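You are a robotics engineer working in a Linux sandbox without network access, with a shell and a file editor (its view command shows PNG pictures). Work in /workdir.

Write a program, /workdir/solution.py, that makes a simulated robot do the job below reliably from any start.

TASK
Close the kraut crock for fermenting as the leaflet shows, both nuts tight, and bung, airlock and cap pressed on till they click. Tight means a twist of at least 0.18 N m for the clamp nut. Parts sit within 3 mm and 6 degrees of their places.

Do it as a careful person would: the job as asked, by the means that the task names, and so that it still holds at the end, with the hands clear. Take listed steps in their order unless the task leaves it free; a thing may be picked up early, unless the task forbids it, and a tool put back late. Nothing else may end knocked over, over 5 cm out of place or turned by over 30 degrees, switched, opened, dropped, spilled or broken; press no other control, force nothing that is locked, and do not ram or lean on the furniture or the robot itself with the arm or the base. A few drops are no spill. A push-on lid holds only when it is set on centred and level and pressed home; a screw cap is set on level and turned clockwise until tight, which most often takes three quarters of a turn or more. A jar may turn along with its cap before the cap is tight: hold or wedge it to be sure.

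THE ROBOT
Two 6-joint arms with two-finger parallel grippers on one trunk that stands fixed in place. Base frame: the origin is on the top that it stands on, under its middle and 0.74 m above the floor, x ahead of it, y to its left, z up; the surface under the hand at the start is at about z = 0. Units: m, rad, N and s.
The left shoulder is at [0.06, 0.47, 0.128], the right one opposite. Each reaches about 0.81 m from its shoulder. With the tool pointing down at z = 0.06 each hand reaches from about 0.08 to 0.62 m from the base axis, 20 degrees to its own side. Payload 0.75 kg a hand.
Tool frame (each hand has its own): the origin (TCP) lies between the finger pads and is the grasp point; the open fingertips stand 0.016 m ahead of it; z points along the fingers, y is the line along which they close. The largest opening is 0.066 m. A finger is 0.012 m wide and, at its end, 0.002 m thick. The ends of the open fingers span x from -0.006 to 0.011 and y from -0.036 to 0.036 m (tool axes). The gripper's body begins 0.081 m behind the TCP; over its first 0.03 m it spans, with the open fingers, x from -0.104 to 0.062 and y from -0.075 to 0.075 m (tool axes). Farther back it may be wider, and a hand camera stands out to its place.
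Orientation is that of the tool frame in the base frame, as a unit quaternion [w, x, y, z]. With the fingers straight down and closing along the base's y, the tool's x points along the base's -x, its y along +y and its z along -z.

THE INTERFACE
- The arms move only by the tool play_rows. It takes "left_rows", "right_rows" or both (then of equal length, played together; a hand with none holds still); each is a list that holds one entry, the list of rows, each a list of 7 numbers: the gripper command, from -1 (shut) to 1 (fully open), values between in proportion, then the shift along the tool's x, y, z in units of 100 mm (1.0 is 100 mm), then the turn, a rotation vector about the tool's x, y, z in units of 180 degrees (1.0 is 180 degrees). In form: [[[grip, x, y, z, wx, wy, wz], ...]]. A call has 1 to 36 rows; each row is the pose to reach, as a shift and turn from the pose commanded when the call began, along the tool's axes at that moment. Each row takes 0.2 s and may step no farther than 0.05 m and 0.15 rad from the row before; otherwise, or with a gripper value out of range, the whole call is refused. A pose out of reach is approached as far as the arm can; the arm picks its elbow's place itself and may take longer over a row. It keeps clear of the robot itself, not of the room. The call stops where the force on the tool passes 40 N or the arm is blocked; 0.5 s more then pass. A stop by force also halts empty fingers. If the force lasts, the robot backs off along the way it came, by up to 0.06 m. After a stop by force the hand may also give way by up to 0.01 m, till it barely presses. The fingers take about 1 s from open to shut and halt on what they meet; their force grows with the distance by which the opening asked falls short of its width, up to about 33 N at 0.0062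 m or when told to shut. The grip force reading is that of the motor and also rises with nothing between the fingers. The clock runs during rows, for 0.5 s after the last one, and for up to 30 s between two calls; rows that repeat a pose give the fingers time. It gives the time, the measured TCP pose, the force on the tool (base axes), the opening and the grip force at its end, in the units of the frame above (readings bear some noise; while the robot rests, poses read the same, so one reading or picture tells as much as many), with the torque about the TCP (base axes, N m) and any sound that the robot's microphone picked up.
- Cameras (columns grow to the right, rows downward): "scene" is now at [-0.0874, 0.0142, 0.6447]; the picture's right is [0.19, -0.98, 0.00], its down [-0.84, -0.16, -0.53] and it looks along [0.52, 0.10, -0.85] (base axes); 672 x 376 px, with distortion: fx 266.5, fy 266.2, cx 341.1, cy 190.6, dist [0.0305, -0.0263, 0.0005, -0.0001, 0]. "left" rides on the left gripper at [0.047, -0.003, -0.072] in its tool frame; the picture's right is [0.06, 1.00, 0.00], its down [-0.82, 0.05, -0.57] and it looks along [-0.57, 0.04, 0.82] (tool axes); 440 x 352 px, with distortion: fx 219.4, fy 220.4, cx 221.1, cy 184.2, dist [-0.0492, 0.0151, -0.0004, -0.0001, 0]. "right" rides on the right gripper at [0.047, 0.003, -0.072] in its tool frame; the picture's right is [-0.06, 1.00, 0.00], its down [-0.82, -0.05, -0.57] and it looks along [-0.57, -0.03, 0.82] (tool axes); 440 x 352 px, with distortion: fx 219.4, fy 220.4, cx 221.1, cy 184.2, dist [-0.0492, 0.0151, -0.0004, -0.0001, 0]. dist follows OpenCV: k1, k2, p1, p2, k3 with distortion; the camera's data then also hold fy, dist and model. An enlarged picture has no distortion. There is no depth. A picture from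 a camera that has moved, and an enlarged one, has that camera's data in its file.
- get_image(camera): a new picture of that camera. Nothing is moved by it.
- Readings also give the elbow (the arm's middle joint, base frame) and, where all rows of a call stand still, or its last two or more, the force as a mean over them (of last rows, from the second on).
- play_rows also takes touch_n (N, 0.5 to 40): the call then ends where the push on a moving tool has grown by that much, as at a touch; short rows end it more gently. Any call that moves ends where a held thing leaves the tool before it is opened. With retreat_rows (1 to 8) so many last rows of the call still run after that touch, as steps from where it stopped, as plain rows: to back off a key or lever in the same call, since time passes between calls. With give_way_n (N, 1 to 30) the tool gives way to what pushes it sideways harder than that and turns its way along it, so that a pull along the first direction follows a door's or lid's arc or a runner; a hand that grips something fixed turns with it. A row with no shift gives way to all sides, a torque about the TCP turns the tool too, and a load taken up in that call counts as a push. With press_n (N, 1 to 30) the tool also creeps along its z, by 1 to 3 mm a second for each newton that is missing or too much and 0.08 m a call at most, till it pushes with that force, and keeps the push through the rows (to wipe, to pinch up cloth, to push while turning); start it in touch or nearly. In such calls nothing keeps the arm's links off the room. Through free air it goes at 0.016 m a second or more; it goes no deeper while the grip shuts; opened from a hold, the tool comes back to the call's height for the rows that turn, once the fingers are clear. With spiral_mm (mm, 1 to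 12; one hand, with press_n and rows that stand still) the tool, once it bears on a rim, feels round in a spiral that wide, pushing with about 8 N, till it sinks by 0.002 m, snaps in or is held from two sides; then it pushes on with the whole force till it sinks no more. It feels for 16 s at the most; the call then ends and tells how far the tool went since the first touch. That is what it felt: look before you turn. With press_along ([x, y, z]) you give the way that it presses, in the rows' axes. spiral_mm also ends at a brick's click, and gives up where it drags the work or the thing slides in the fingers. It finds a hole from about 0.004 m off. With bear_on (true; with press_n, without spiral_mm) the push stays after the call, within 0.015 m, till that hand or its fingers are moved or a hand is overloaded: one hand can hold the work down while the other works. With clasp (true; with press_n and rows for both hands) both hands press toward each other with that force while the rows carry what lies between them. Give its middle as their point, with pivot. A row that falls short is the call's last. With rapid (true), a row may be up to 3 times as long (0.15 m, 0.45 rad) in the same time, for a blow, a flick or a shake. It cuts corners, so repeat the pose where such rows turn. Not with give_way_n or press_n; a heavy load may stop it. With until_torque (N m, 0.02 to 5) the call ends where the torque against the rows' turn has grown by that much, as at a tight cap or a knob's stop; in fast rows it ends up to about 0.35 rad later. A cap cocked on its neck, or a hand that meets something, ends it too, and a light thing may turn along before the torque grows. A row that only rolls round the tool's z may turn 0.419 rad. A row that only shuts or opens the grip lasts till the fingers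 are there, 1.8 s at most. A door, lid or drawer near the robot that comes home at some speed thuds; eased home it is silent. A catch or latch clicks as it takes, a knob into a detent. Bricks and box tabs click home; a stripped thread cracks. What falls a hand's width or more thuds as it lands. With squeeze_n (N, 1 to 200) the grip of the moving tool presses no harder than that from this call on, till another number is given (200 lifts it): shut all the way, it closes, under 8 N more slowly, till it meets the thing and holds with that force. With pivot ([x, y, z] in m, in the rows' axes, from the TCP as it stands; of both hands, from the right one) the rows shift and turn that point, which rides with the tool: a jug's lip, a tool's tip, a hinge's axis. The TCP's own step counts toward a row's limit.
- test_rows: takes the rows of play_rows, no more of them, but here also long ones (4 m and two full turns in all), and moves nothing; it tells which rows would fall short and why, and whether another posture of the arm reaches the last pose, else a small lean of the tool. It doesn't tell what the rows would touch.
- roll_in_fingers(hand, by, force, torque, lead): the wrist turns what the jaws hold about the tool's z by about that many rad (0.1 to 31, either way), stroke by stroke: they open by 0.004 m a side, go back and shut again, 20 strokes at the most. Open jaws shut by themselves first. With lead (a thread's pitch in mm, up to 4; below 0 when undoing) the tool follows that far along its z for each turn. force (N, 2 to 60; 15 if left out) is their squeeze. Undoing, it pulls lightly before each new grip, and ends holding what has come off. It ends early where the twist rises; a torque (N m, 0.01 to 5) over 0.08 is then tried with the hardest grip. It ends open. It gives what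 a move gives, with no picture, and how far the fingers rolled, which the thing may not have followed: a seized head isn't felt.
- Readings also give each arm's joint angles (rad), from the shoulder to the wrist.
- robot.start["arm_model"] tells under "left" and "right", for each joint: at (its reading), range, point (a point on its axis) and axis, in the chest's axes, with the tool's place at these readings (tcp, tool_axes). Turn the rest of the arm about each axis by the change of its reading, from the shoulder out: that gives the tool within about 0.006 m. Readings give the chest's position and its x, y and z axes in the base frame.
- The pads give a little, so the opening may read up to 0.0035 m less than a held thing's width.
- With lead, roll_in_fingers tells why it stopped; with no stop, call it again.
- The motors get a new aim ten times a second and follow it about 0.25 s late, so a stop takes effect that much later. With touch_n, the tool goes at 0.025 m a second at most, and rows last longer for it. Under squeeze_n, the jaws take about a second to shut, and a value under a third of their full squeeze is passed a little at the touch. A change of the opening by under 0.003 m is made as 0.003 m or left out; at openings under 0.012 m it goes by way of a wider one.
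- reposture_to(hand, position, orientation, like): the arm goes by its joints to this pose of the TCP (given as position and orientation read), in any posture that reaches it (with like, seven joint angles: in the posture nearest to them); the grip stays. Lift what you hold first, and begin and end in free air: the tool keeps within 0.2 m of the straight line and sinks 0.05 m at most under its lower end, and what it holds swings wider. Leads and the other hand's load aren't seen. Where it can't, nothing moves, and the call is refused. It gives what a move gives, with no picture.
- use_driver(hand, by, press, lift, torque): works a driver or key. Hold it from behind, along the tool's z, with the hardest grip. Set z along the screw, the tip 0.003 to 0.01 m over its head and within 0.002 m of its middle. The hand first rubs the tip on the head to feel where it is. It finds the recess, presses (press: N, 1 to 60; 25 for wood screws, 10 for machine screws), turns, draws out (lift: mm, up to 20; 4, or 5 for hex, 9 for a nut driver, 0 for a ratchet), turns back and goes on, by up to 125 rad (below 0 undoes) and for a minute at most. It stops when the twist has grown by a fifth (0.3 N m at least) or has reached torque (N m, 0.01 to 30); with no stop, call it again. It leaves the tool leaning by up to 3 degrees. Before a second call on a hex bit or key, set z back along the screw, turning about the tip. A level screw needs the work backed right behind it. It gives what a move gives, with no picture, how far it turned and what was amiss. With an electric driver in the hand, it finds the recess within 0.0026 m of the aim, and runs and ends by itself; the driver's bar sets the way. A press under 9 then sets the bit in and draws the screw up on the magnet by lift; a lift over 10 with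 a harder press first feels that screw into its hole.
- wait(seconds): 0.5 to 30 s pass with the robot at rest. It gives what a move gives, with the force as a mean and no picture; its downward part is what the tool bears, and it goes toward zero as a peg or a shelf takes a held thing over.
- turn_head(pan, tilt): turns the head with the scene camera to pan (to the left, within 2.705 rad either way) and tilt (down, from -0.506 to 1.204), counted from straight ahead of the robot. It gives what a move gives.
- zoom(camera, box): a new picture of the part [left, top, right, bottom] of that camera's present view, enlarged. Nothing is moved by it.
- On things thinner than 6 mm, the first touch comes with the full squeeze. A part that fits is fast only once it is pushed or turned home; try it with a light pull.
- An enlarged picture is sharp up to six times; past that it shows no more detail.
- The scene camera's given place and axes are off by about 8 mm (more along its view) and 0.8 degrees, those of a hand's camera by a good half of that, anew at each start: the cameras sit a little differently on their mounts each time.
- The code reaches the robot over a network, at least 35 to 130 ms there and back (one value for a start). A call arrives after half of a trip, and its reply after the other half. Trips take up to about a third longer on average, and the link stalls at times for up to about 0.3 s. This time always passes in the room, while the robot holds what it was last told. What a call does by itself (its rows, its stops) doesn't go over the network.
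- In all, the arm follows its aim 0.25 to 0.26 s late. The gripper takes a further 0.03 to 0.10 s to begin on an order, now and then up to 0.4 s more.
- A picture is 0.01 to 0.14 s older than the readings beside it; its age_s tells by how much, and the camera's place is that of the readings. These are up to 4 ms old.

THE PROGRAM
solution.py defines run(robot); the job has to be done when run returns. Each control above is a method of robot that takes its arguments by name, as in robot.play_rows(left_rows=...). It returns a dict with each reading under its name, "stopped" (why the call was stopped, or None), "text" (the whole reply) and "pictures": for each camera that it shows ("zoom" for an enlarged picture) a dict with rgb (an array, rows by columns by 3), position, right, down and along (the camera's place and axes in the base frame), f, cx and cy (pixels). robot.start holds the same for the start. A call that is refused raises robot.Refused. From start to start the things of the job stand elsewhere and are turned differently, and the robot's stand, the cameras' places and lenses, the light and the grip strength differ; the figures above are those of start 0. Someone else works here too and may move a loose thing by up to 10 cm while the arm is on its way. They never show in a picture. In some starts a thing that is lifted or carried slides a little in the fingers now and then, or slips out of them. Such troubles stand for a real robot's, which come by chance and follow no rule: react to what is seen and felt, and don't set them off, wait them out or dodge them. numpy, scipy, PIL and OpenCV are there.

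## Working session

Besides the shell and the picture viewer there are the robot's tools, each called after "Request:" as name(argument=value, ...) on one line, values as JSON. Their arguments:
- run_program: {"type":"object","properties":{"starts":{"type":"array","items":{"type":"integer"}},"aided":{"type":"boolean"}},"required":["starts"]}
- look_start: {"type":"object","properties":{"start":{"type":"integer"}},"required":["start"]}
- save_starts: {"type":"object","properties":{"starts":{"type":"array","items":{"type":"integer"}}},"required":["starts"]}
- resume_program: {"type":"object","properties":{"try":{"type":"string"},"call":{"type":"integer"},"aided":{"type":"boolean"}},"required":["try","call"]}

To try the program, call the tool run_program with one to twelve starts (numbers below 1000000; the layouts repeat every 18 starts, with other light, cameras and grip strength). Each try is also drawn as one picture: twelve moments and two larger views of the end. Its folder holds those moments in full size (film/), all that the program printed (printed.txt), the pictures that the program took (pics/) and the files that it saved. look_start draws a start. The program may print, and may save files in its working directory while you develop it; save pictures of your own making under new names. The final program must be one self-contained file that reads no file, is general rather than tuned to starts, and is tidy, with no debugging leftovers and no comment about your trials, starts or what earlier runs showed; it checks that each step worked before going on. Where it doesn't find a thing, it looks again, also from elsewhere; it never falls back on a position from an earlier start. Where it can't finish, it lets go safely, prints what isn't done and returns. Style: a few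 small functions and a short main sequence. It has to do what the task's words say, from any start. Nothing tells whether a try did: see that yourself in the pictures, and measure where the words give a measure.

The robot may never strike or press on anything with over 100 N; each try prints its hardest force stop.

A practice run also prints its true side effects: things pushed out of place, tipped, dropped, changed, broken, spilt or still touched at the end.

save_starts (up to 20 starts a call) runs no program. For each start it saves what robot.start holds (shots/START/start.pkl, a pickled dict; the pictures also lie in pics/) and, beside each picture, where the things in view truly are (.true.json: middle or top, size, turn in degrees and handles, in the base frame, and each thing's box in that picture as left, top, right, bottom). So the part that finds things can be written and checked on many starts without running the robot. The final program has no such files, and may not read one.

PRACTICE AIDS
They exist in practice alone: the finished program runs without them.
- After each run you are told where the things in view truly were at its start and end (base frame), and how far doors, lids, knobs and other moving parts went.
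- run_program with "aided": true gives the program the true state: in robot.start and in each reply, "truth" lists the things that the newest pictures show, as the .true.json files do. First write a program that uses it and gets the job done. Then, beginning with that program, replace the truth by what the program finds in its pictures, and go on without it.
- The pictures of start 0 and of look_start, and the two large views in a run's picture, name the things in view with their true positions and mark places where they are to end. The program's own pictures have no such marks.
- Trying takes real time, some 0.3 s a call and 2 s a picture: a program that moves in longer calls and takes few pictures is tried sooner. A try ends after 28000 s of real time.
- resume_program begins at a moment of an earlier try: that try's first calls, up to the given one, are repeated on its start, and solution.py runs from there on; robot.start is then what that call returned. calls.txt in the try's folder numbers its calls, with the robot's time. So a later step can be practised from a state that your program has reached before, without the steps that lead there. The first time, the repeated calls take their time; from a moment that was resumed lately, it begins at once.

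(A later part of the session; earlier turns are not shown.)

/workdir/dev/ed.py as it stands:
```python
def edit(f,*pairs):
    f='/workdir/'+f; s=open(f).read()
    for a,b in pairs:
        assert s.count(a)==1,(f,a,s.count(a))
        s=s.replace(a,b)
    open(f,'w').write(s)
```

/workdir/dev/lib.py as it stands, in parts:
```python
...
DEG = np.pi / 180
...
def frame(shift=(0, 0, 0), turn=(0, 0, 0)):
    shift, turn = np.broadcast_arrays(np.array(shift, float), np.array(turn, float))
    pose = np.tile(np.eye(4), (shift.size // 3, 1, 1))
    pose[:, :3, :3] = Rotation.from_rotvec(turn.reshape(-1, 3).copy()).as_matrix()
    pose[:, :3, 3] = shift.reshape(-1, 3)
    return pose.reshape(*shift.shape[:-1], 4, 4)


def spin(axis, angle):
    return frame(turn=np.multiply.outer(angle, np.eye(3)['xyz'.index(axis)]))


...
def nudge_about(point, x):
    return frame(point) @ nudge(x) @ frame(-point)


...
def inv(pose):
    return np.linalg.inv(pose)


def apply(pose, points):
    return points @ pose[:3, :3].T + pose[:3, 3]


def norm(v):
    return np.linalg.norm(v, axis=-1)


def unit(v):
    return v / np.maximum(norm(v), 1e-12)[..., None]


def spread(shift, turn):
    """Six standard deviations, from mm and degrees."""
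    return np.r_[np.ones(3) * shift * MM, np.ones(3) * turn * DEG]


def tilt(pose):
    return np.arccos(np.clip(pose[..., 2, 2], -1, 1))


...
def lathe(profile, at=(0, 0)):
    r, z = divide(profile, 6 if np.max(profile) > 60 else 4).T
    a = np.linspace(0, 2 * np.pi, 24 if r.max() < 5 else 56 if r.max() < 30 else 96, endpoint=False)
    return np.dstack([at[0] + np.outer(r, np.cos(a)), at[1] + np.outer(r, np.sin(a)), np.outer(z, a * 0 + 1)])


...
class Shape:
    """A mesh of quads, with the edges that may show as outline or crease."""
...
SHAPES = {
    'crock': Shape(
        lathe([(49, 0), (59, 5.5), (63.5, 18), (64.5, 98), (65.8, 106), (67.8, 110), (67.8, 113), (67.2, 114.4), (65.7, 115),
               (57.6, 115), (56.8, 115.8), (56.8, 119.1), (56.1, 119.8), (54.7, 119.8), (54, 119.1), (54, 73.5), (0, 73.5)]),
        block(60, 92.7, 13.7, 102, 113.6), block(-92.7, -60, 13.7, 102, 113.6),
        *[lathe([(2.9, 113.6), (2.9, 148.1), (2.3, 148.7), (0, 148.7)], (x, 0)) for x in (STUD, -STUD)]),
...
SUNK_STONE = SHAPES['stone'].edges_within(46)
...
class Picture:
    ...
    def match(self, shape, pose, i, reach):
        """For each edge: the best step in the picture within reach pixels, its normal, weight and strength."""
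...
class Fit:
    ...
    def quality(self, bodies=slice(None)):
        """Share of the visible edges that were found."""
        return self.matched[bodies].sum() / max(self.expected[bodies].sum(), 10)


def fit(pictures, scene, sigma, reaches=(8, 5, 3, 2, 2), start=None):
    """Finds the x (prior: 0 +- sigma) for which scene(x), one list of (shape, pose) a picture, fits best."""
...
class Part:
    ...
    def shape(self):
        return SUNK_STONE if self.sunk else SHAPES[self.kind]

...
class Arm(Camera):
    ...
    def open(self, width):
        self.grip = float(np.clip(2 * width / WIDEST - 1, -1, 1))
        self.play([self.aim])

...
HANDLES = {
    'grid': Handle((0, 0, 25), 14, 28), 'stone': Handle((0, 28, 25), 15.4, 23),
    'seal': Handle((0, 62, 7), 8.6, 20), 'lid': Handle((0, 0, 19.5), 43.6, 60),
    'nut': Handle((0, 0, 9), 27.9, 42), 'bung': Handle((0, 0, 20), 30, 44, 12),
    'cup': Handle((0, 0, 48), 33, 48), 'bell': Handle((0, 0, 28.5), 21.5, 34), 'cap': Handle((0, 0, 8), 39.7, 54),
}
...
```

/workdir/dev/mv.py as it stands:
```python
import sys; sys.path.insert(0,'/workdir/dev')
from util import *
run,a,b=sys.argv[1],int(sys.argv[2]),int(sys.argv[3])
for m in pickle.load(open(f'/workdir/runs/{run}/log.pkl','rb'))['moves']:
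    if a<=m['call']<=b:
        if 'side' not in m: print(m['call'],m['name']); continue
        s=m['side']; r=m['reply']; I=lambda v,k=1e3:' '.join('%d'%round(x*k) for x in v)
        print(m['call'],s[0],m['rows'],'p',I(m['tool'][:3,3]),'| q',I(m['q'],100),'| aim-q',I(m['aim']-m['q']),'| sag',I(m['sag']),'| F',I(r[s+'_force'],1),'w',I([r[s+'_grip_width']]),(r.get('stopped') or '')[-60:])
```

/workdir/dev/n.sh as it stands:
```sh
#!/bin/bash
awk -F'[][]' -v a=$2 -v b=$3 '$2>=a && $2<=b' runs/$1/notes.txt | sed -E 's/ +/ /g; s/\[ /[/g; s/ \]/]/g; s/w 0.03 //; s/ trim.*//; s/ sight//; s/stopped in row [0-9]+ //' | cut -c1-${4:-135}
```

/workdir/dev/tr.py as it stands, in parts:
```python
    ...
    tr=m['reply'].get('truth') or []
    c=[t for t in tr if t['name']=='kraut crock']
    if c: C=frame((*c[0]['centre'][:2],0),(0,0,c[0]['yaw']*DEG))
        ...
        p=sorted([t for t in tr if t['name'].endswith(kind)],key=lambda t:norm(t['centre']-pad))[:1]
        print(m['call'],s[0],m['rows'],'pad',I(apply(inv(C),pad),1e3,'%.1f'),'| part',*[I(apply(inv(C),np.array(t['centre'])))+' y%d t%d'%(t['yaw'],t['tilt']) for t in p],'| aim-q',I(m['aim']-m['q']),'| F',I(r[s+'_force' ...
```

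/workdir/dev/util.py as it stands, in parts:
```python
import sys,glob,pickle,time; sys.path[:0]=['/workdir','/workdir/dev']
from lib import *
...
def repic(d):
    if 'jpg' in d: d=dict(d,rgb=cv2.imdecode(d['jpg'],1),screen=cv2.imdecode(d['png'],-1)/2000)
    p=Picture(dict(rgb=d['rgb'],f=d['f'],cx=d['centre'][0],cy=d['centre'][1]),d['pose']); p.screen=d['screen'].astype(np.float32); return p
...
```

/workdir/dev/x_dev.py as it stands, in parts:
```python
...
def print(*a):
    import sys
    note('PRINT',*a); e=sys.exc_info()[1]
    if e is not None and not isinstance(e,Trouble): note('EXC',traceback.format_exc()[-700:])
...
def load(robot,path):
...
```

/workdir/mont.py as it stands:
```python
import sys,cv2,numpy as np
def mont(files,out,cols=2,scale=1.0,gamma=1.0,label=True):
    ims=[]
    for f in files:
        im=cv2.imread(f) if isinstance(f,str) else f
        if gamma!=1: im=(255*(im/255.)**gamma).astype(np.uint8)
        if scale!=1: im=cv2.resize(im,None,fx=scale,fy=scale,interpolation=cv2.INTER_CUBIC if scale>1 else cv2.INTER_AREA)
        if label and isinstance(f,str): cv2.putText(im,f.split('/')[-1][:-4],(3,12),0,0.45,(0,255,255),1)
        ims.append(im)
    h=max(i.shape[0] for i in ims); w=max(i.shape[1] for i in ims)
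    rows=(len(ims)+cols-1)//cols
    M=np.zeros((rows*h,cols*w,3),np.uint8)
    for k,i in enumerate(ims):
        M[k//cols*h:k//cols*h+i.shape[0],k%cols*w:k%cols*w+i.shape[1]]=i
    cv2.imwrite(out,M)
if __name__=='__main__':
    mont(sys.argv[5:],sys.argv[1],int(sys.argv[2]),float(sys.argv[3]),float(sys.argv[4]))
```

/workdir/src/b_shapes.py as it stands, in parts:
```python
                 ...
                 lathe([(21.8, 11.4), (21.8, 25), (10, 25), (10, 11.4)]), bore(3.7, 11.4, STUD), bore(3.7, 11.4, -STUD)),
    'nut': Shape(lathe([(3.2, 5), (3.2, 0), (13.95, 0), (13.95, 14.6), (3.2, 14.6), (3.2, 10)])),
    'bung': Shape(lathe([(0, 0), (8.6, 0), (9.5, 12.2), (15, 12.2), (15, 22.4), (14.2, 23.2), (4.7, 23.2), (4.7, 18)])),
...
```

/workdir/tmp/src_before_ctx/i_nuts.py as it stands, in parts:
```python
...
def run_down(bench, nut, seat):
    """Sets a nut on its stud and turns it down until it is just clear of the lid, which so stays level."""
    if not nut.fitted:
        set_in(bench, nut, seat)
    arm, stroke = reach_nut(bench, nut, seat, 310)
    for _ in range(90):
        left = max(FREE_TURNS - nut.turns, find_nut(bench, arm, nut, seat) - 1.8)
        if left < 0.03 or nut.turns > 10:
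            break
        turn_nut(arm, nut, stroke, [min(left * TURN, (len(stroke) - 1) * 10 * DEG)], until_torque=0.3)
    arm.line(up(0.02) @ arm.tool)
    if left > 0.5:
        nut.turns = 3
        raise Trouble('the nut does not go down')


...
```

View /workdir/tmp/a.png

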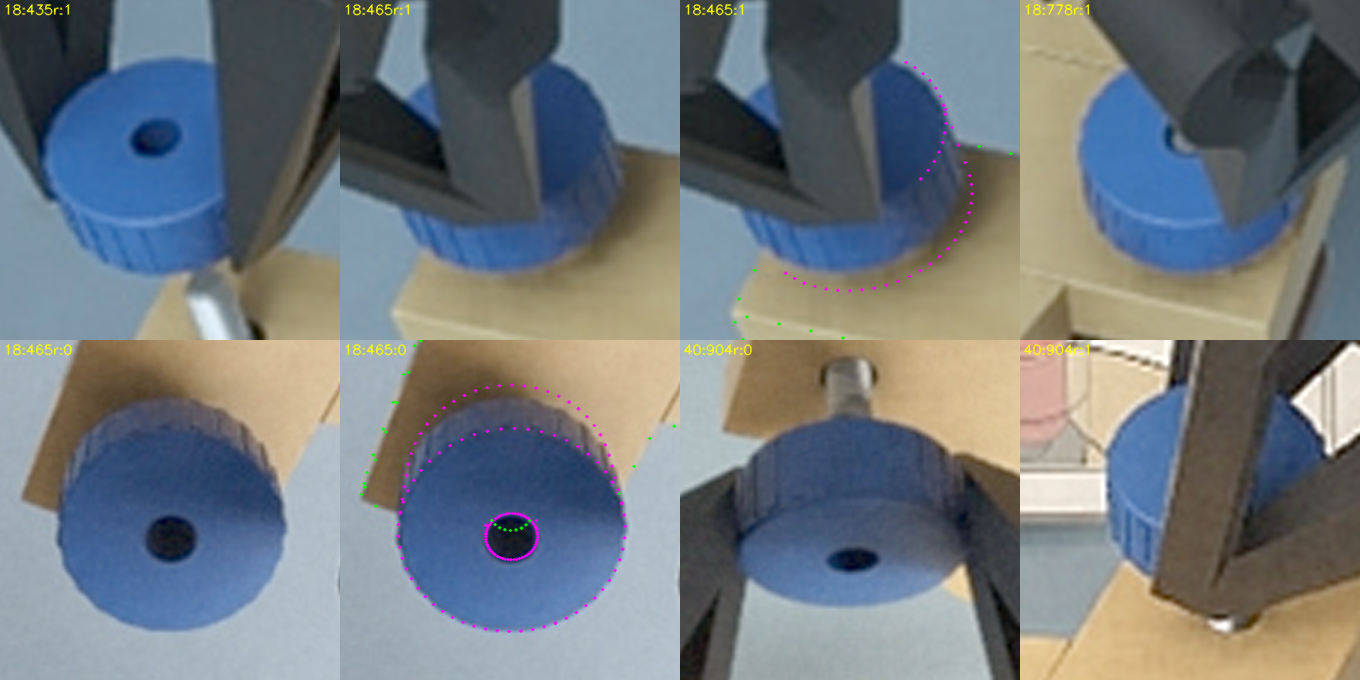

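```bash
cd /workdir && cat > dev/refit.py <<'E'
import sys; sys.path.insert(0,'/workdir/dev')
from util import *
import re
def sights(run,kind,held=None,limit=99):
    for f in sorted(glob.glob(f'/workdir/runs/{run}_start*/log.pkl')):
        d=pickle.load(open(f,'rb')); L=[e for e in d['log'] if e['tag']=='sight' and e['kinds'][0]==kind]; mv=[m for m in d['moves'] if 'side' in m]; calls=np.array([m['call'] for m in mv]); n=0
        for a,b in zip(L[::2],L[1::2]):
            m=mv[np.searchsorted(calls,a['call'])-1]; w=m['reply'][m['side']+'_grip_width']*1e3; h=w<HANDLES[kind].width+2
            if held is not None and h!=held or not b['truth']: continue
            c=[t for t in b['truth'] if t['name']=='kraut crock']; mid=apply(b['poses'][0],SHAPES[kind].middle)
            p=sorted([t for t in b['truth'] if t['name'].endswith(kind)],key=lambda t:norm(t['centre']-mid))
            if not c or not p or n>=limit: continue
            C=frame((*c[0]['centre'][:2],0),(0,0,c[0]['yaw']*DEG)); K=b['poses'][1]
            if C[:2,0]@K[:2,0]<0: C=C@spin('z',np.pi)
            n+=1; yield dict(id=f.split('start')[1].split('/')[0]+':%d'%a['call'],near=a,far=b,true=apply(K@inv(C),np.array(p[0]['centre'])),tilt=p[0]['tilt'],tool=m['tool'])
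def refit(s,shape,both=True):
    pics=[repic(s[k]['pic']) for k in('near','far')]; far=s['far']; P=far['poses']; view=s['near']['poses'][1]@inv(P[1]); top=apply(P[1],np.array([0,0,.13])); mid=apply(P[0],shape.middle)
    def scene(x):
        x=x.reshape(-1,6); bodies=[(shape,nudge_about(mid,x[1])@P[0])]+[(SHAPES[k],p) for k,p in zip(far['kinds'][1:],P[1:])]; V=nudge_about(top,x[0])@view
        return [[(a,V@p) for a,p in bodies],bodies][:1+both]
    r=fit(pics[:1+both],scene,np.r_[spread([2,2,.7],[.4,.4,1]),spread(4,2)],(8,5,3,2,2)); n=len(P)
    pose=nudge_about(mid,r.x[6:])@P[0]; eye=(inv(view)@pics[0].pose)[:3,3]
    e=(apply(pose,shape.middle)-s['true'])*1e3
    return dict(e=e,depth=e@unit(s['true']-eye),q=(r.quality([0]),r.quality([n]) if both else 0),tilt=tilt(pose)/DEG)
E
cat > tmp/n1.py <<'E'
import sys; sys.path.insert(0,'dev')
from refit import *
S=list(sights('038','nut',True,4)); print(len(S)); pickle.dump(S,open('tmp/nuts.pkl','wb'))
def nut(R,z0,ch=0,hole=3.2): return Shape(lathe([(hole,5),(hole,0),(7,0),(7,z0)]+([(R-ch,z0),(R,z0+ch),(R,15-ch),(R-ch,15)] if ch else [(R,z0),(R,15)])+[(hole,15),(hole,10)]))
for name,sh in [('old',SHAPES['nut'])]+[((R,z0,ch),nut(R,z0,ch)) for R,z0,ch in[(14,4,0),(13.7,4,0),(14,4,.6),(13.7,3.5,0),(13.7,4.5,0)]]:
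    for both in(0,1):
        r=[refit(s,sh,both) for s in S]; d=np.array([x['depth'] for x in r]); e=np.array([x['e'] for x in r])
        print(name,both,'depth %.2f +- %.2f'%(np.median(d),d.std()),'lat rms %.2f'%np.sqrt((e[:,:2]**2).sum(1).mean()),'z %.2f'%np.median(e[:,2]),'q',np.mean([x['q'] for x in r],0).round(2),'tilt %.1f'%np.mean([x['tilt'] for x in r]),flush=True)
E
time python3 tmp/n1.py
```

```text
44
old 0 depth 2.73 +- 1.35 lat rms 2.35 z -2.03 q [0.75 0.  ] tilt 0.8
old 1 depth 2.29 +- 1.46 lat rms 2.13 z -1.88 q [0.75 0.38] tilt 0.8
(14, 4, 0) 0 depth 1.41 +- 0.94 lat rms 1.71 z -1.02 q [0.87 0.  ] tilt 0.9
(14, 4, 0) 1 depth 1.39 +- 0.97 lat rms 1.67 z -0.96 q [0.87 0.49] tilt 0.9
(13.7, 4, 0) 0 depth -0.20 +- 1.12 lat rms 1.28 z 0.38 q [0.85 0.  ] tilt 0.9
(13.7, 4, 0) 1 depth -0.30 +- 1.04 lat rms 1.20 z 0.20 q [0.85 0.69] tilt 0.9
(14, 4, 0.6) 0 depth -0.03 +- 0.64 lat rms 1.22 z 0.23 q [0.96 0.  ] tilt 0.8
(14, 4, 0.6) 1 depth 0.16 +- 0.56 lat rms 1.13 z 0.03 q [0.96 0.7 ] tilt 0.8
(13.7, 3.5, 0) 0 depth 0.18 +- 1.47 lat rms 1.64 z -0.03 q [0.83 0.  ] tilt 0.8
(13.7, 3.5, 0) 1 depth 0.16 +- 1.32 lat rms 1.49 z -0.00 q [0.83 0.61] tilt 0.8
(13.7, 4.5, 0) 0 depth -0.59 +- 1.06 lat rms 1.23 z 0.63 q [0.84 0.  ] tilt 0.8
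(13.7, 4.5, 0) 1 depth -0.55 +- 0.94 lat rms 1.14 z 0.56 q [0.85 0.66] tilt 0.8
real	1m34.245s
user	1m33.156s
sys	0m0.711s
```

```bash
cd /workdir && cat > tmp/n2.py <<'E'
import sys; sys.path.insert(0,'dev')
from refit import *
S=pickle.load(open('tmp/nuts.pkl','rb'))
def nut(R,z0,ch=0,hole=3.2): return Shape(lathe([(hole,5),(hole,0),(7,0),(7,z0)]+([(R-ch,z0),(R,z0+ch),(R,15-ch),(R-ch,15)] if ch else [(R,z0),(R,15)])+[(hole,15),(hole,10)]))
for name,sh in [((R,z0,ch,h),nut(R,z0,ch,h)) for R,z0,ch,h in[(14,4,.8,3.2),(14,4,.6,3.0),(14,3.6,.6,3.2),(14,4.4,.6,3.2),(14,4,.4,3.2)]]:
        r=[refit(s,sh,1) for s in S]; d=np.array([x['depth'] for x in r]); e=np.array([x['e'] for x in r])
        print(name,'depth %.2f +- %.2f'%(np.median(d),d.std()),'lat rms %.2f'%np.sqrt((e[:,:2]**2).sum(1).mean()),'z %.2f'%np.median(e[:,2]),'q',np.mean([x['q'] for x in r],0).round(2),'tilt %.1f'%np.mean([x['tilt'] for x in r]),flush=True)
E
cat > tmp/n3.py <<'E'
import sys; sys.path.insert(0,'dev')
from refit import *
for kind in 'grid stone seal lid bung cup bell cap'.split():
  for held in (True,False):
    S=list(sights('038',kind,held,3)); r=[refit(s,SHAPES[kind] if held or kind!='stone' else SUNK_STONE,1) for s in S]
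    if not r: continue
    d=np.array([x['depth'] for x in r]); e=np.array([x['e'] for x in r]); e0=np.array([(apply(s['far']['poses'][0],SHAPES[kind].middle)-s['true'])*1e3 for s in S]); w=np.argsort(-norm(e0[:,:2]))[:3]
    print(kind,held,len(S),'depth %.2f +- %.2f'%(np.median(d),d.std()),'lat rms %.2f (logged %.2f)'%(np.sqrt((e[:,:2]**2).sum(1).mean()),np.sqrt((e0[:,:2]**2).sum(1).mean())),'z %.2f'%np.median(e[:,2]),'q',np.mean([x['q'] for x in r],0).round(2),'worst',*['%s(%.1f)'%(S[i]['id'],norm(e0[i,:2])) for i in w],flush=True)
E
python3 tmp/n2.py > tmp/o1.txt & python3 tmp/n3.py > tmp/o2.txt; wait; cat tmp/o1.txt tmp/o2.txt
```

```text
(14, 4, 0.8, 3.2) depth -0.28 +- 0.64 lat rms 1.13 z 0.24 q [0.95 0.64] tilt 0.8
(14, 4, 0.6, 3.0) depth 0.16 +- 0.55 lat rms 1.12 z 0.05 q [0.97 0.7 ] tilt 0.8
(14, 3.6, 0.6, 3.2) depth 0.28 +- 0.81 lat rms 1.32 z -0.11 q [0.97 0.69] tilt 0.8
(14, 4.4, 0.6, 3.2) depth -0.22 +- 0.65 lat rms 1.14 z 0.17 q [0.94 0.64] tilt 0.8
(14, 4, 0.4, 3.2) depth 0.43 +- 0.65 lat rms 1.25 z -0.20 q [0.96 0.67] tilt 0.8
grid True 36 depth -0.54 +- 0.57 lat rms 0.75 (logged 0.86) z 0.54 q [0.9 0.9] worst 33:95(1.8) 35:97(1.5) 35:100(1.4)
grid False 12 depth -0.32 +- 0.46 lat rms 0.74 (logged 0.82) z 0.22 q [0.92 0.94] worst 28:194(1.8) 18:121(1.1) 33:124(0.9)
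stone True 36 depth -0.09 +- 0.96 lat rms 0.84 (logged 0.84) z 0.08 q [0.82 0.78] worst 33:153(2.1) 47:181(1.8) 47:185(1.4)
stone False 36 depth -0.07 +- 0.61 lat rms 0.84 (logged 0.89) z 0.15 q [0.84 0.86] worst 33:200(1.7) 18:251(1.6) 67:246(1.6)
seal True 33 depth -0.06 +- 0.53 lat rms 0.74 (logged 1.00) z -0.08 q [0.77 0.98] worst 28:495(1.8) 27:379(1.8) 48:311(1.8)
seal False 11 depth -0.20 +- 0.27 lat rms 0.69 (logged 0.96) z 0.26 q [0.72 0.83] worst 47:365(1.5) 35:352(1.3) 40:431(1.2)
lid True 33 depth 0.25 +- 0.39 lat rms 0.62 (logged 0.61) z -0.43 q [0.9  0.97] worst 41:1739(1.1) 27:471(1.0) 20:461(1.0)
lid False 11 depth 0.31 +- 0.27 lat rms 0.46 (logged 0.52) z -0.40 q [0.95 0.97] worst 28:600(0.9) 18:410(0.7) 48:411(0.6)
bung True 30 depth 0.31 +- 0.43 lat rms 0.72 (logged 0.95) z -0.20 q [0.72 0.72] worst 35:1206(2.5) 33:1586(1.7) 41:3106(1.5)
bung False 30 depth 0.46 +- 0.38 lat rms 0.73 (logged 0.64) z -0.43 q [0.88 0.9 ] worst 41:3130(1.6) 67:1465(1.1) 67:1472(1.0)
cup True 30 depth -0.48 +- 0.62 lat rms 1.39 (logged 1.48) z 0.46 q [0.82 0.66] worst 20:1628(4.4) 41:3185(3.4) 20:1610(3.3)
cup False 14 depth -0.28 +- 0.23 lat rms 0.69 (logged 0.70) z 0.26 q [0.87 0.77] worst 40:1961(1.3) 41:3304(1.2) 47:1606(0.9)
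bell True 30 depth -0.60 +- 0.60 lat rms 0.70 (logged 0.90) z 0.68 q [0.96 0.92] worst 48:1539(1.7) 41:3330(1.6) 41:3339(1.5)
bell False 10 depth -0.24 +- 0.39 lat rms 0.68 (logged 0.70) z 0.33 q [1.   0.99] worst 41:3355(1.5) 33:1726(1.0) 28:1846(0.8)
cap True 27 depth -0.56 +- 0.44 lat rms 0.72 (logged 0.72) z 0.77 q [0.98 0.98] worst 18:1411(1.6) 18:1400(1.1) 33:1755(1.0)
cap False 27 depth -0.68 +- 0.27 lat rms 0.48 (logged 0.50) z 0.72 q [0.99 0.97] worst 33:1837(1.1) 18:1434(0.9) 28:1936(0.8)
```

```bash
cd /workdir && python3 - <<'E'
import sys; sys.path.insert(0,'dev')
from ed import edit
edit('src/b_shapes.py',("""    'nut': Shape(lathe([(3.2, 5), (3.2, 0), (13.95, 0), (13.95, 14.6), (3.2, 14.6), (3.2, 10)])),""",
"""    'nut': Shape(lathe([(3.1, 5), (3.1, 0), (7, 0), (7, 4), (13.4, 4), (14, 4.6), (14, 14.4), (13.4, 15), (3.1, 15), (3.1, 10)])),"""))
edit('src/i_nuts.py',("seat) - 1.8)","seat) - 2.2)"))
E
python3 dev/mv.py 038_start40 716 780 | cut -c1-170; sed -n '745,746p' runs/038_start40/calls.txt | cut -c1-300
```

```text
717 l 20 p 297 475 251 | q 0 -38 189 -1 164 0 | aim-q 0 -29 4 -1 5 2 | sag 1 1 -5 -3 0 2 | F 13 -1 5 w 43 
718 reposture_to
725 r 1 p 308 -462 253 | q 0 -41 190 0 164 0 | aim-q 2 -6 -4 0 -1 1 | sag 3 1 -1 3 0 2 | F 0 0 0 w 42 
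727 play_rows
728 r 26 p 133 -103 64 | q 120 2 223 67 63 -132 | aim-q 2 -1 4 10 -8 -8 | sag 3 1 -1 3 0 2 | F 2 1 7 w 42 
730 r 1 p 133 -103 64 | q 120 2 223 67 63 -132 | aim-q 2 -2 4 10 -9 -7 | sag 1 -2 2 4 -1 -1 | F 3 1 5 w 42 
731 r 3 p 132 -101 45 | q 120 7 225 73 58 -139 | aim-q 5 -1 4 8 -13 -6 | sag 1 -2 2 4 -1 -1 | F 2 2 6 w 42 
732 r 4 p 133 -100 26 | q 120 12 227 82 51 -149 | aim-q 2 0 2 2 -2 -3 | sag 2 -2 3 4 -4 -2 | F 1 3 5 w 42 
733 r 15 p 132 -99 24 | q 121 12 229 84 48 -152 | aim-q 2 -18 -1 0 -3 4 | sag 2 -1 2 1 0 0 | F 4 8 -2 w 42 
734 r 15 p 132 -101 22 | q 122 12 229 84 47 -152 | aim-q 0 -18 -6 1 1 0 | sag 1 -1 5 5 -3 -5 | F 0 2 -2 w 42 
735 r 15 p 132 -101 22 | q 121 12 229 84 48 -151 | aim-q 2 -18 -5 5 -3 -4 | sag 1 -1 3 2 -2 -1 | F 1 0 -3 w 42 
736 r 15 p 132 -100 23 | q 122 12 229 85 47 -152 | aim-q 1 -20 -6 -7 1 11 | sag 2 -1 1 0 -4 1 | F 1 2 -1 w 42 
737 r 4 p 132 -100 21 | q 122 13 229 85 47 -152 | aim-q 1 3 -7 -10 2 14 | sag 2 -1 1 0 -4 1 | F 0 -5 9 w 42 
738 r 4 p 132 -100 21 | q 122 13 229 85 47 -151 | aim-q 2 6 -4 -4 -2 4 | sag 2 -1 1 0 -4 1 | F -3 -10 11 w 42 
739 r 4 p 132 -100 21 | q 121 13 229 85 47 -152 | aim-q 4 8 -5 -10 -3 12 | sag 2 -1 1 0 -4 1 | F -2 -8 12 w 42 
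740 r 4 p 133 -100 21 | q 122 13 229 84 47 -150 | aim-q 2 12 -4 -1 -1 -8 | sag 2 -1 1 0 -4 1 | F 1 -8 12 w 42 
741 r 4 p 132 -100 21 | q 122 13 229 84 47 -150 | aim-q 2 15 -4 -2 -1 -6 | sag 2 -1 1 0 -4 1 | F -2 -10 12 w 42 
742 r 4 p 132 -100 21 | q 122 13 229 84 47 -151 | aim-q 2 18 -3 -1 -2 -4 | sag 2 -1 1 0 -4 1 | F 1 -7 17 w 42 
743 r 4 p 133 -100 21 | q 121 13 229 85 47 -151 | aim-q 4 20 -4 -6 -3 2 | sag 2 -1 1 0 -4 1 | F 0 -10 19 w 42 
744 r 4 p 133 -100 21 | q 121 13 229 84 47 -150 | aim-q 3 23 -3 -3 -4 -9 | sag 2 -1 1 0 -4 1 | F 0 -12 23 w 42 
745 play_rows
746 reposture_to
747 r 1 p 128 -101 21 | q 122 13 229 85 49 -151 | aim-q 2 -20 -4 -6 -3 9 | sag 2 -1 1 0 -4 1 | F 2 2 -1 w 41 
748 r 7 p 128 -103 71 | q 122 0 224 65 62 -128 | aim-q 3 -28 -17 3 5 -1 | sag 2 -1 1 0 -4 1 | F 1 0 -10 w 41 
750 play_rows
751 r 26 p 311 -460 249 | q 0 -40 190 0 163 0 | aim-q -2 -15 -22 0 9 5 | sag 2 1 -2 4 -3 -2 | F 2 1 -9 w 41 
752 reposture_to
759 r 1 p 312 -460 252 | q 0 -40 190 0 163 0 | aim-q -1 -14 -13 0 6 1 | sag 2 5 -6 4 0 -1 | F 2 0 -4 w 41 
761 play_rows
762 r 26 p 133 -99 64 | q 121 3 222 67 62 -131 | aim-q 3 -2 2 8 -4 -6 | sag 2 5 -6 4 0 -1 | F 1 2 5 w 41 
764 r 1 p 132 -99 63 | q 121 3 222 67 62 -131 | aim-q 1 -2 0 6 -1 -6 | sag 1 0 -2 4 1 -1 | F 2 1 6 w 41 
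765 r 4 p 127 -103 46 | q 122 6 227 74 56 -139 | aim-q 4 4 -2 3 -3 -3 | sag 1 0 -2 4 1 -1 | F 2 2 7 w 41 
766 r 4 p 126 -102 25 | q 122 12 229 84 50 -150 | aim-q 3 1 -1 -11 -2 15 | sag 1 1 -2 1 2 0 | F 1 2 6 w 41 
767 r 15 p 126 -102 23 | q 123 12 229 83 48 -149 | aim-q -2 -17 0 10 -2 -9 | sag 1 1 -2 -7 3 10 | F 3 6 -1 w 41 
768 r 15 p 127 -104 23 | q 122 11 230 84 48 -150 | aim-q 1 -15 -6 7 -1 0 | sag 0 1 1 -4 3 5 | F -1 0 -1 w 41 
769 r 15 p 126 -104 22 | q 123 11 231 84 47 -150 | aim-q 0 -16 -6 4 -3 0 | sag 3 1 1 -3 -3 6 | F 2 2 -1 w 41 
770 r 15 p 127 -104 22 | q 123 11 230 84 47 -150 | aim-q 1 -16 -8 2 1 3 | sag 2 1 -1 -6 -3 9 | F 0 -2 -2 w 41 
771 r 4 p 127 -103 21 | q 123 12 231 85 47 -150 | aim-q 1 5 -9 -5 3 4 | sag 2 1 -1 -6 -3 9 | F -1 -8 7 w 41 
772 r 4 p 127 -103 21 | q 123 12 231 85 47 -151 | aim-q 1 9 -8 -5 1 8 | sag 2 1 -1 -6 -3 9 | F 1 -5 12 w 41 
773 r 4 p 127 -103 21 | q 123 12 230 85 47 -151 | aim-q 2 11 -7 -5 0 13 | sag 2 1 -1 -6 -3 9 | F 2 -7 15 w 41 
774 r 4 p 127 -103 21 | q 123 12 230 84 47 -149 | aim-q 1 14 -6 2 -1 -7 | sag 2 1 -1 -6 -3 9 | F 0 -12 13 w 41 
775 r 4 p 127 -103 21 | q 123 12 230 84 47 -149 | aim-q 0 18 -6 4 2 -8 | sag 2 1 -1 -6 -3 9 | F 0 -12 17 w 41 
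776 r 4 p 127 -103 21 | q 123 12 230 84 47 -149 | aim-q 0 21 -6 4 2 -8 | sag 2 1 -1 -6 -3 9 | F 2 -10 19 w 41 
777 r 4 p 127 -103 21 | q 123 12 230 84 47 -149 | aim-q 1 22 -4 4 -3 -10 | sag 2 1 -1 -6 -3 9 | F -3 -16 20 w 41 
778 play_rows
779 reposture_to
780 r 1 p 124 -104 21 | q 123 12 230 84 49 -149 | aim-q 2 -17 -4 2 -7 -4 | sag 2 1 -1 -6 -3 9 | F 2 1 0 w 40 
745 1306.4 s play_rows
746 1307.1 s reposture_to
```

```bash
cd /workdir && python3 dev/mv.py 038_start41 3360 3384 | cut -c1-170; python3 dev/mv.py 038_start41 3428 3440 | cut -c1-170;  dev/n.sh 038_start41 3356 3440; grep -A12 "3437\] EXC" runs/038_start41/notes.txt | cut -c1-200 | head -16
```

```text
3364 r 1 p 308 -468 250 | q 0 -39 189 0 163 0 | aim-q 3 -22 0 -4 -4 1 | sag 3 -2 1 -2 -1 3 | F 9 0 6 w 54 
3366 play_rows
3367 r 28 p 149 -297 61 | q 58 -37 265 61 103 -211 | aim-q 6 -3 1 4 -3 4 | sag 3 -2 1 -2 -1 3 | F 4 0 6 w 54 
3369 r 1 p 149 -297 61 | q 58 -37 265 61 103 -211 | aim-q 6 -3 0 4 -3 5 | sag 3 -9 1 -1 1 6 | F 3 0 5 w 54 
3370 r 3 p 152 -295 46 | q 59 -31 267 64 95 -217 | aim-q 1 4 4 9 -4 -8 | sag 3 -9 1 -1 1 6 | F 3 -1 8 w 54 
3371 r 4 p 151 -295 35 | q 59 -27 269 67 90 -221 | aim-q 1 45 14 36 -41 -57 | sag 3 -8 2 2 1 1 | F 4 -1 9 w 54 
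3372 r 3 p 151 -295 34 | q 59 -27 269 67 90 -221 | aim-q -2 73 25 65 -78 -97 | sag 3 14 8 15 -15 -15 | F 2 0 8 w 54 
3373 r 3 p 147 -297 33 | q 59 -27 270 67 90 -221 | aim-q -4 72 24 66 -81 -97 | sag 2 15 15 15 -15 -15 | F 2 2 7 w 54 
3374 r 3 p 147 -298 33 | q 59 -27 270 67 90 -221 | aim-q -6 73 23 67 -79 -97 | sag 0 15 15 15 -15 -15 | F 2 0 5 w 54 
3375 r 15 p 148 -297 34 | q 62 -32 272 66 85 -217 | aim-q -6 57 25 71 -81 -98 | sag -2 15 15 15 -15 -15 | F 8 5 -2 w 54 
3376 r 15 p 146 -296 34 | q 67 -37 275 65 80 -212 | aim-q -6 61 27 83 -84 -109 | sag 15 15 15 15 -15 -15 | F 6 3 -5 w 54 
3377 r 15 p 146 -296 34 | q 67 -37 275 65 80 -212 | aim-q 30 9 61 86 -151 -70 | sag 15 15 15 15 -15 -15 | F 5 3 -5 w 54 
3378 r 15 p 144 -296 34 | q 68 -38 275 65 79 -211 | aim-q 24 13 58 88 -150 -80 | sag 15 15 15 15 -15 -15 | F 1 2 -4 w 54 
3379 r 15 p 146 -296 34 | q 67 -38 276 66 79 -212 | aim-q 35 13 58 82 -151 -64 | sag 15 15 15 15 -15 -15 | F 3 3 -4 w 54 
3380 r 4 p 146 -296 34 | q 67 -38 276 66 79 -212 | aim-q 34 44 58 82 -151 -64 | sag 15 15 15 15 -15 -15 | F 4 2 -4 w 54 
3381 r 1 p 145 -296 34 | q 67 -38 276 66 79 -212 | aim-q 33 43 57 81 -150 -63 | sag 15 15 15 15 -15 -15 | F 4 0 0 w 0 
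3382 r 1 p 145 -296 34 | q 67 -38 276 66 79 -212 | aim-q 32 43 58 83 -150 -65 | sag 15 15 15 15 -15 -15 | F 5 2 -4 w 8 
3383 r 7 p 145 -295 100 | q 64 -54 259 53 113 -195 | aim-q 46 -20 66 11 -128 15 | sag 15 15 15 15 -15 -15 | F 1 2 -11 w 8 
3428 r 4 p 150 -297 41 | q 58 -30 268 65 93 -220 | aim-q 5 6 1 7 -6 5 | sag 4 -4 10 4 -5 5 | F 0 2 9 w 54 
3429 r 3 p 149 -297 34 | q 58 -27 270 67 91 -222 | aim-q 12 65 14 44 -61 -58 | sag 6 -4 6 3 -3 7 | F 2 0 8 w 54 
3430 r 3 p 149 -297 34 | q 58 -27 270 67 90 -222 | aim-q 14 91 23 72 -93 -104 | sag 8 15 10 15 -15 -15 | F 2 1 9 w 54 
3431 r 3 p 147 -298 34 | q 58 -28 270 68 91 -223 | aim-q 17 93 21 67 -95 -102 | sag 10 15 15 15 -15 -15 | F 3 -1 8 w 54 
3432 r 3 p 146 -299 33 | q 58 -28 271 67 91 -223 | aim-q 18 93 20 74 -98 -103 | sag 12 15 15 15 -15 -15 | F 3 1 5 w 54 
3433 r 15 p 147 -298 34 | q 64 -35 273 65 83 -215 | aim-q 5 79 26 89 -99 -122 | sag 14 15 15 15 -15 -15 | F 1 -1 0 w 54 
3434 r 15 p 145 -298 33 | q 64 -37 275 66 81 -214 | aim-q 52 27 55 88 -170 -76 | sag 15 15 15 15 -15 -15 | F 12 5 -2 w 54 
3435 r 15 p 143 -298 34 | q 66 -38 276 66 81 -212 | aim-q 53 20 63 94 -190 -82 | sag 15 15 15 15 -15 -15 | F 12 7 -4 w 54 
3436 play_rows
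3438 r 7 p 140 -299 83 | q 66 -57 267 54 103 -193 | aim-q 10 12 -11 6 -3 -7 | sag 15 15 15 15 -15 -15 | F 0 4 -12 w 54 
3440 play_rows
[3381] PRINT trying again: missed the cap
[3410] PRINT trying again: missed the cap
[3437] PRINT trying again: it found no way there; nothing moved
[3437] EXC ation=np.roll(Rotation.from_matrix(pose[:3, :3]).as_quat(), 1).tolist(),
[3437] EXC ation=np.roll(Rotation.from_matrix(pose[:3, :3]).as_quat(), 1).tolist(),
                                      ^^^^^^^^^^^^^^^^^^^^^^^^^^^^^^^^^^^^^^^^^^^^^^^^^^^^^^^^^^^^^^^^^^^^^^^^^^^^^^
                                      like=list(self.reply[self.side + '_joint angles'])))
                                      ^^^^^^^^^^^^^^^^^^^^^^^^^^^^^^^^^^^^^^^^^^^^^^^^^^^
  File "solution.py", line 1825, in g
    CALLS[0]+=1; r=f(**k)
                   ~^^^^^
           ~~~~~~~~~~~~^^
Refused: it found no way there; nothing moved
```

```bash
cd /workdir && python3 - <<'E'
import sys; sys.path.insert(0,'dev')
from util import *
import collections,re
for m in pickle.load(open('runs/038_start41/log.pkl','rb'))['moves']:
    if m['call'] in (3371,): print(m['reply']['text'][:900]); print(m['reply'].keys())
C=collections.Counter()
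for f in glob.glob('runs/038_*/log.pkl'):
    for m in pickle.load(open(f,'rb'))['moves']:
        for l in m['reply']['text'].split('\n'):
            if not re.match(r'(left|right)_|clock|chest|head|truth|picture',l): C[re.sub(r'[-\d.]+','#',l)[:140]]+=1
for k,v in C.most_common(20): print(v,k)
E
dev/n.sh 038_start41 1136 1700 130 | head -50
```

```text
clock: 6430.3
left_position: [0.2982, 0.4713, 0.2525]
left_orientation: [0.006, 0.0, 1.0, 0.003]
left_force: [0.7, -0.7, -0.6]
left_moment: [0.0, 0.03, 0.02]
left_grip_width: 0.0508
left_grasp_force: 0.1
left_joint angles: [-0.002, -0.403, 0.0, 1.892, -0.005, 1.642, -0.002]
left_elbow: [-0.0028, 0.47, 0.4269]
right_position: [0.1442, -0.2974, 0.0336]
right_orientation: [-0.116, 0.887, -0.385, -0.225]
right_force: [3.8, -1.3, 8.7]
right_moment: [-0.11, 0.3, 0.19]
right_grip_width: 0.0539
right_grasp_force: 0.0
right_joint angles: [0.585, -0.269, 0.0, 2.691, 0.674, 0.899, -2.215]
right_elbow: [0.0411, -0.482, 0.4329]
right hand out of reach, approached as far as the arm can: row 3 (row 3: the arm would meet the robot's body; short by 0.009 m and 0.0 rad)
right joints allow a turn about the tool's z of: [2.269, 0.0]
chest position: [0.0001, -0.0001, 0.1277]
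chest axes: [[1.0, 0.0, 0.0], [0.
dict_keys(['stopped', 'text', 'clock', 'left_position', 'left_orientation', 'left_force', 'left_moment', 'left_grip_width', 'left_grasp_force', 'left_joint angles', 'left_elbow', 'right_position', 'right_orientation', 'right_force', 'right_moment', 'right_grip_width', 'right_grasp_force', 'right_joint angles', 'right_elbow', 'right hand out of reach, approached as far as the arm can', "right joints allow a turn about the tool's z of", 'chest position', 'chest axes', 'head pan, tilt', 'truth'])
9403 left joints allow a turn about the tool's z of: [#, #]
5284 right joints allow a turn about the tool's z of: [#, #]
1180 stops so far: #, the hardest at # N
75 right hand out of reach, approached as far as the arm can: row # (row #: the arm would meet the robot's body; short by # m and # rad)
35 heard: snap
6 heard: pop
5 stopped in row # (left hand): the held thing left the tool; the commanded pose is now the measured one
3 stopped in row # (right hand): the force on the tool passed its limit at # N (the readings are from after the stop); the commanded pose is n
2 stopped in row # (left hand): the force on the tool passed its limit at # N (the readings are from after the stop); the commanded pose is no
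1 stopped in row # (right hand): the held thing left the tool; the commanded pose is now the measured one
[1157] picked seal left cost 4.3 lean 1 w 8.0 [-0.2 -0.4 1.4 0.2 -0.2 0.1]
[1187] picked seal right cost 3.6 lean 10 w 7.0 [-1. 0.8 -0.8 -0.4 0.2 0.1]
[1191] seal r 0.58 0.77 own 0.74/1.00 [-0.6 -0.9 139.6] true [-0.5 -0.9 140.] 1 mis [1.1 20.6 1.5]
[1194] seal r 0.53 0.79 own 0.63/0.99 [-2.6 -0.7 132.1] true [-2.7 -0.8 132.] 1 mis [2.7 13.1 0.3]
[1199] seal r 0.57 0.81 own 0.64/0.99 [-0.8 -1.3 127.4] true [-0.9 -1.8 128.] 0 mis [1.5 8.4 0.4]
[1207] seal r 0.62 0.8 own 0.66/0.97 [-0.3 -1.4 122.6] true [-0.9 -1.8 123.] 1 mis [1.4 3.7 1.]
[1210] seal r 0.54 0.83 own 0.76/0.99 [-1.4 -1.9 131.4] true [-1.4 -2.6 132.] 1 mis [2.4 12.5 0.7]
[1212] seal r 0.57 0.81 own 0.81/1.00 [-1.1 -2.1 132.] true [-1.4 -2.6 132.] 1 mis [2.3 13. 0.8]
[1220] seal r 0.5 0.8 own 0.76/0.98 [-1. -1.6 127.1] true [-1.4 -2.6 127.] 0 mis [1.9 8.2 0.]
[1227] seal r 0.53 0.8 own 0.80/0.99 [-0.6 -1.9 126.4] true [-1.4 -2.6 127.] 0 mis [2. 7.5 0.3]
[1236] seal r 0.6 0.8 own 0.74/0.96 [-0.3 -1.6 122.6] true [-0.9 -1.8 123.] 1 mis [1.6 3.7 0.8]
[1239] seal r 0.53 0.78 own 0.71/1.00 [-3.2 -2.2 127.7] true [-3.6 -2.6 128.] 1 mis [3.9 8.8 1.2]
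[1242] seal r 0.57 0.82 own 0.76/0.99 [-0.3 -3.3 135.4] true [-1. -4. 136.] 0 mis [3.3 16.4 0.7]
[1250] seal r 0.49 0.82 own 0.71/1.00 [-1.1 -3. 128.4] true [-1. -4. 129.] 1 mis [3.2 9.4 0.5]
[1257] seal r 0.54 0.81 own 0.77/0.99 [-0.9 -2.2 124.5] true [-1.4 -2.6 125.] 0 mis [2.4 5.6 0.3]
[1264] seal r 0.59 0.78 own 0.79/0.99 [-0.4 -1.8 123.2] true [-1.4 -2.6 124.] 1 mis [1.8 4.2 0.9]
[1267] seal r 0.48 0.78 own 0.75/1.00 [-2.7 -3.3 126.5] true [-3.2 -3.9 127.] 1 mis [4.3 7.5 0.3]
[1270] seal r 0.53 0.81 own 0.73/1.00 [-1.4 -3.7 132.7] true [-1.5 -4.9 133.] 0 mis [3.9 13.7 0.3]
[1278] seal r 0.59 0.8 own 0.71/0.99 [-0.8 -2.2 125.3] true [-1.4 -2.6 126.] 1 mis [2.4 6.4 0.2]
[1285] seal r 0.51 0.82 own 0.66/0.99 [-0.6 -2.7 128.1] true [-0.5 -3.1 128.] 0 mis [2.7 9.1 0.5]
[1293] seal r 0.58 0.79 own 0.64/0.96 [-0.4 -1.3 123.1] true [-0.1 -2.2 123.] 1 mis [1.4 4.1 0.7]
[1294] PRINT trying again: the seal does not go in
[1329] picked seal right cost 3.6 lean 10 w 7.3 [-1.5 0.6 -0.4 0.1 0.4 0.4]
[1333] seal r 0.58 0.78 own 0.67/0.98 [-1.1 -0.8 139.7] true [-0.9 -1.8 140.] 1 mis [1.4 20.7 1.1]
[1336] seal r 0.56 0.82 own 0.66/0.99 [-2.7 -1. 132.6] true [-3.2 -1.7 133.] 1 mis [2.9 13.7 0.2]
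[1341] seal r 0.51 0.81 own 0.77/0.98 [-0.6 -2.2 125.1] true [-0.5 -3.1 125.] 1 mis [2.3 6.2 1.2]
[1346] seal r 0.52 0.83 own 0.69/0.99 [-1.1 -1.8 127.3] true [-1.4 -2.6 127.] 0 mis [2.1 8.4 0.3]
[1354] seal r 0.55 0.81 own 0.74/0.97 [-0.2 -1.7 123.3] true [-0.1 -2.2 124.] 1 mis [1.8 4.4 0.8]
[1357] seal r 0.55 0.71 own 0.81/0.73 [-4.4 -3.5 126.1] true [-3.2 -3.9 126.] 1 mis [5.7 7.1 1.5]
[1360] seal r 0.5 0.83 own 0.72/1.00 [2. -2. 132.8] true [1.7 -3.2 133.] 1 mis [2.9 13.9 1.3]
[1367] seal r 0.56 0.8 own 0.79/0.99 [-1.4 -2.3 126.7] true [-1.4 -2.6 127.] 0 mis [2.7 7.8 0.3]
[1374] seal r 0.56 0.79 own 0.72/0.97 [-1.2 -1.7 126.8] true [-1.4 -2.6 127.] 1 mis [2.1 7.8 0.7]
[1380] seal r 0.58 0.81 own 0.82/0.96 [-0.3 -1.6 122.] true [-0.9 -1.8 122.] 2 mis [1.6 3.1 1.7]
[1383] seal r 0.53 0.78 own 0.65/0.96 [-1.1 -0.9 124.1] true [-0.9 -1.8 124.] 2 mis [1.4 5.2 1.7]
[1386] seal r 0.56 0.78 own 0.80/0.99 [-1.1 -2.1 131.2] true [-0.9 -1.8 131.] 0 mis [2.3 12.3 0.2]
[1393] seal r 0.53 0.81 own 0.72/0.99 [-1.7 -1.8 127.9] true [-1.8 -1.3 128.] 0 mis [2.5 9. 0.2]
[1398] seal r 0.55 0.79 own 0.74/0.99 [-0.4 -1.8 127.7] true [-0.1 -2.2 128.] 1 mis [1.8 8.8 1.]
[1404] seal r 0.52 0.8 own 0.74/0.98 [-1. -2.4 123.9] true [-0.9 -1.8 124.] 0 mis [2.6 5. 0.3]
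[1407] seal r 0.54 0.82 own 0.82/0.99 [-2.6 -3.3 132.1] true [-2.8 -3.1 132.] 1 mis [4.2 13.1 0.3]
[1410] seal r 0.54 0.82 own 0.69/0.99 [-1.3 -1.5 128.7] true [-0.9 -1.8 129.] 0 mis [2. 9.7 0.4]
[1416] seal r 0.58 0.81 own 0.78/1.00 [-0.9 -2. 127.7] true [-0.9 -1.8 128.] 1 mis [2.2 8.7 0.7]
[1424] seal r 0.54 0.8 own 0.66/0.99 [-0.2 -1.6 127.7] true [0.4 -1.4 128.] 1 mis [1.6 8.7 0.7]
[1433] seal r 0.56 0.79 own 0.78/0.97 [-0.3 -2.3 122.5] true [-0.1 -2.2 123.] 1 mis [2.3 3.6 1.3]
[1434] PRINT trying again: the seal does not go in
[1471] picked seal right cost 3.6 lean 9 w 7.0 [-0.2 1. 0.8 -0.3 0.2 -0.4]
[1475] seal r 0.54 0.83 own 0.72/0.99 [0.9 -2. 133.] true [1.3 -1.8 133.] 2 mis [2.1 14. 2.2]
[1478] seal r 0.57 0.81 own 0.63/0.99 [-0.8 -1.5 129.4] true [-0.5 -0.9 129.] 0 mis [1.7 10.4 0.3]
[1485] seal r 0.55 0.8 own 0.70/0.99 [-0.9 -2.2 130.1] true [-0.9 -1.8 130.] 1 mis [2.4 11.1 0.8]
[1491] seal r 0.52 0.82 own 0.66/0.99 [-0.8 -1.9 127.4] true [-0.9 -1.8 127.] 0 mis [2. 8.4 0.4]
[1499] seal r 0.56 0.7 own 0.78/0.69 [-1.6 -2.2 122.4] true [-0.1 -2.2 122.] 2 mis [2.7 3.4 1.6]
```

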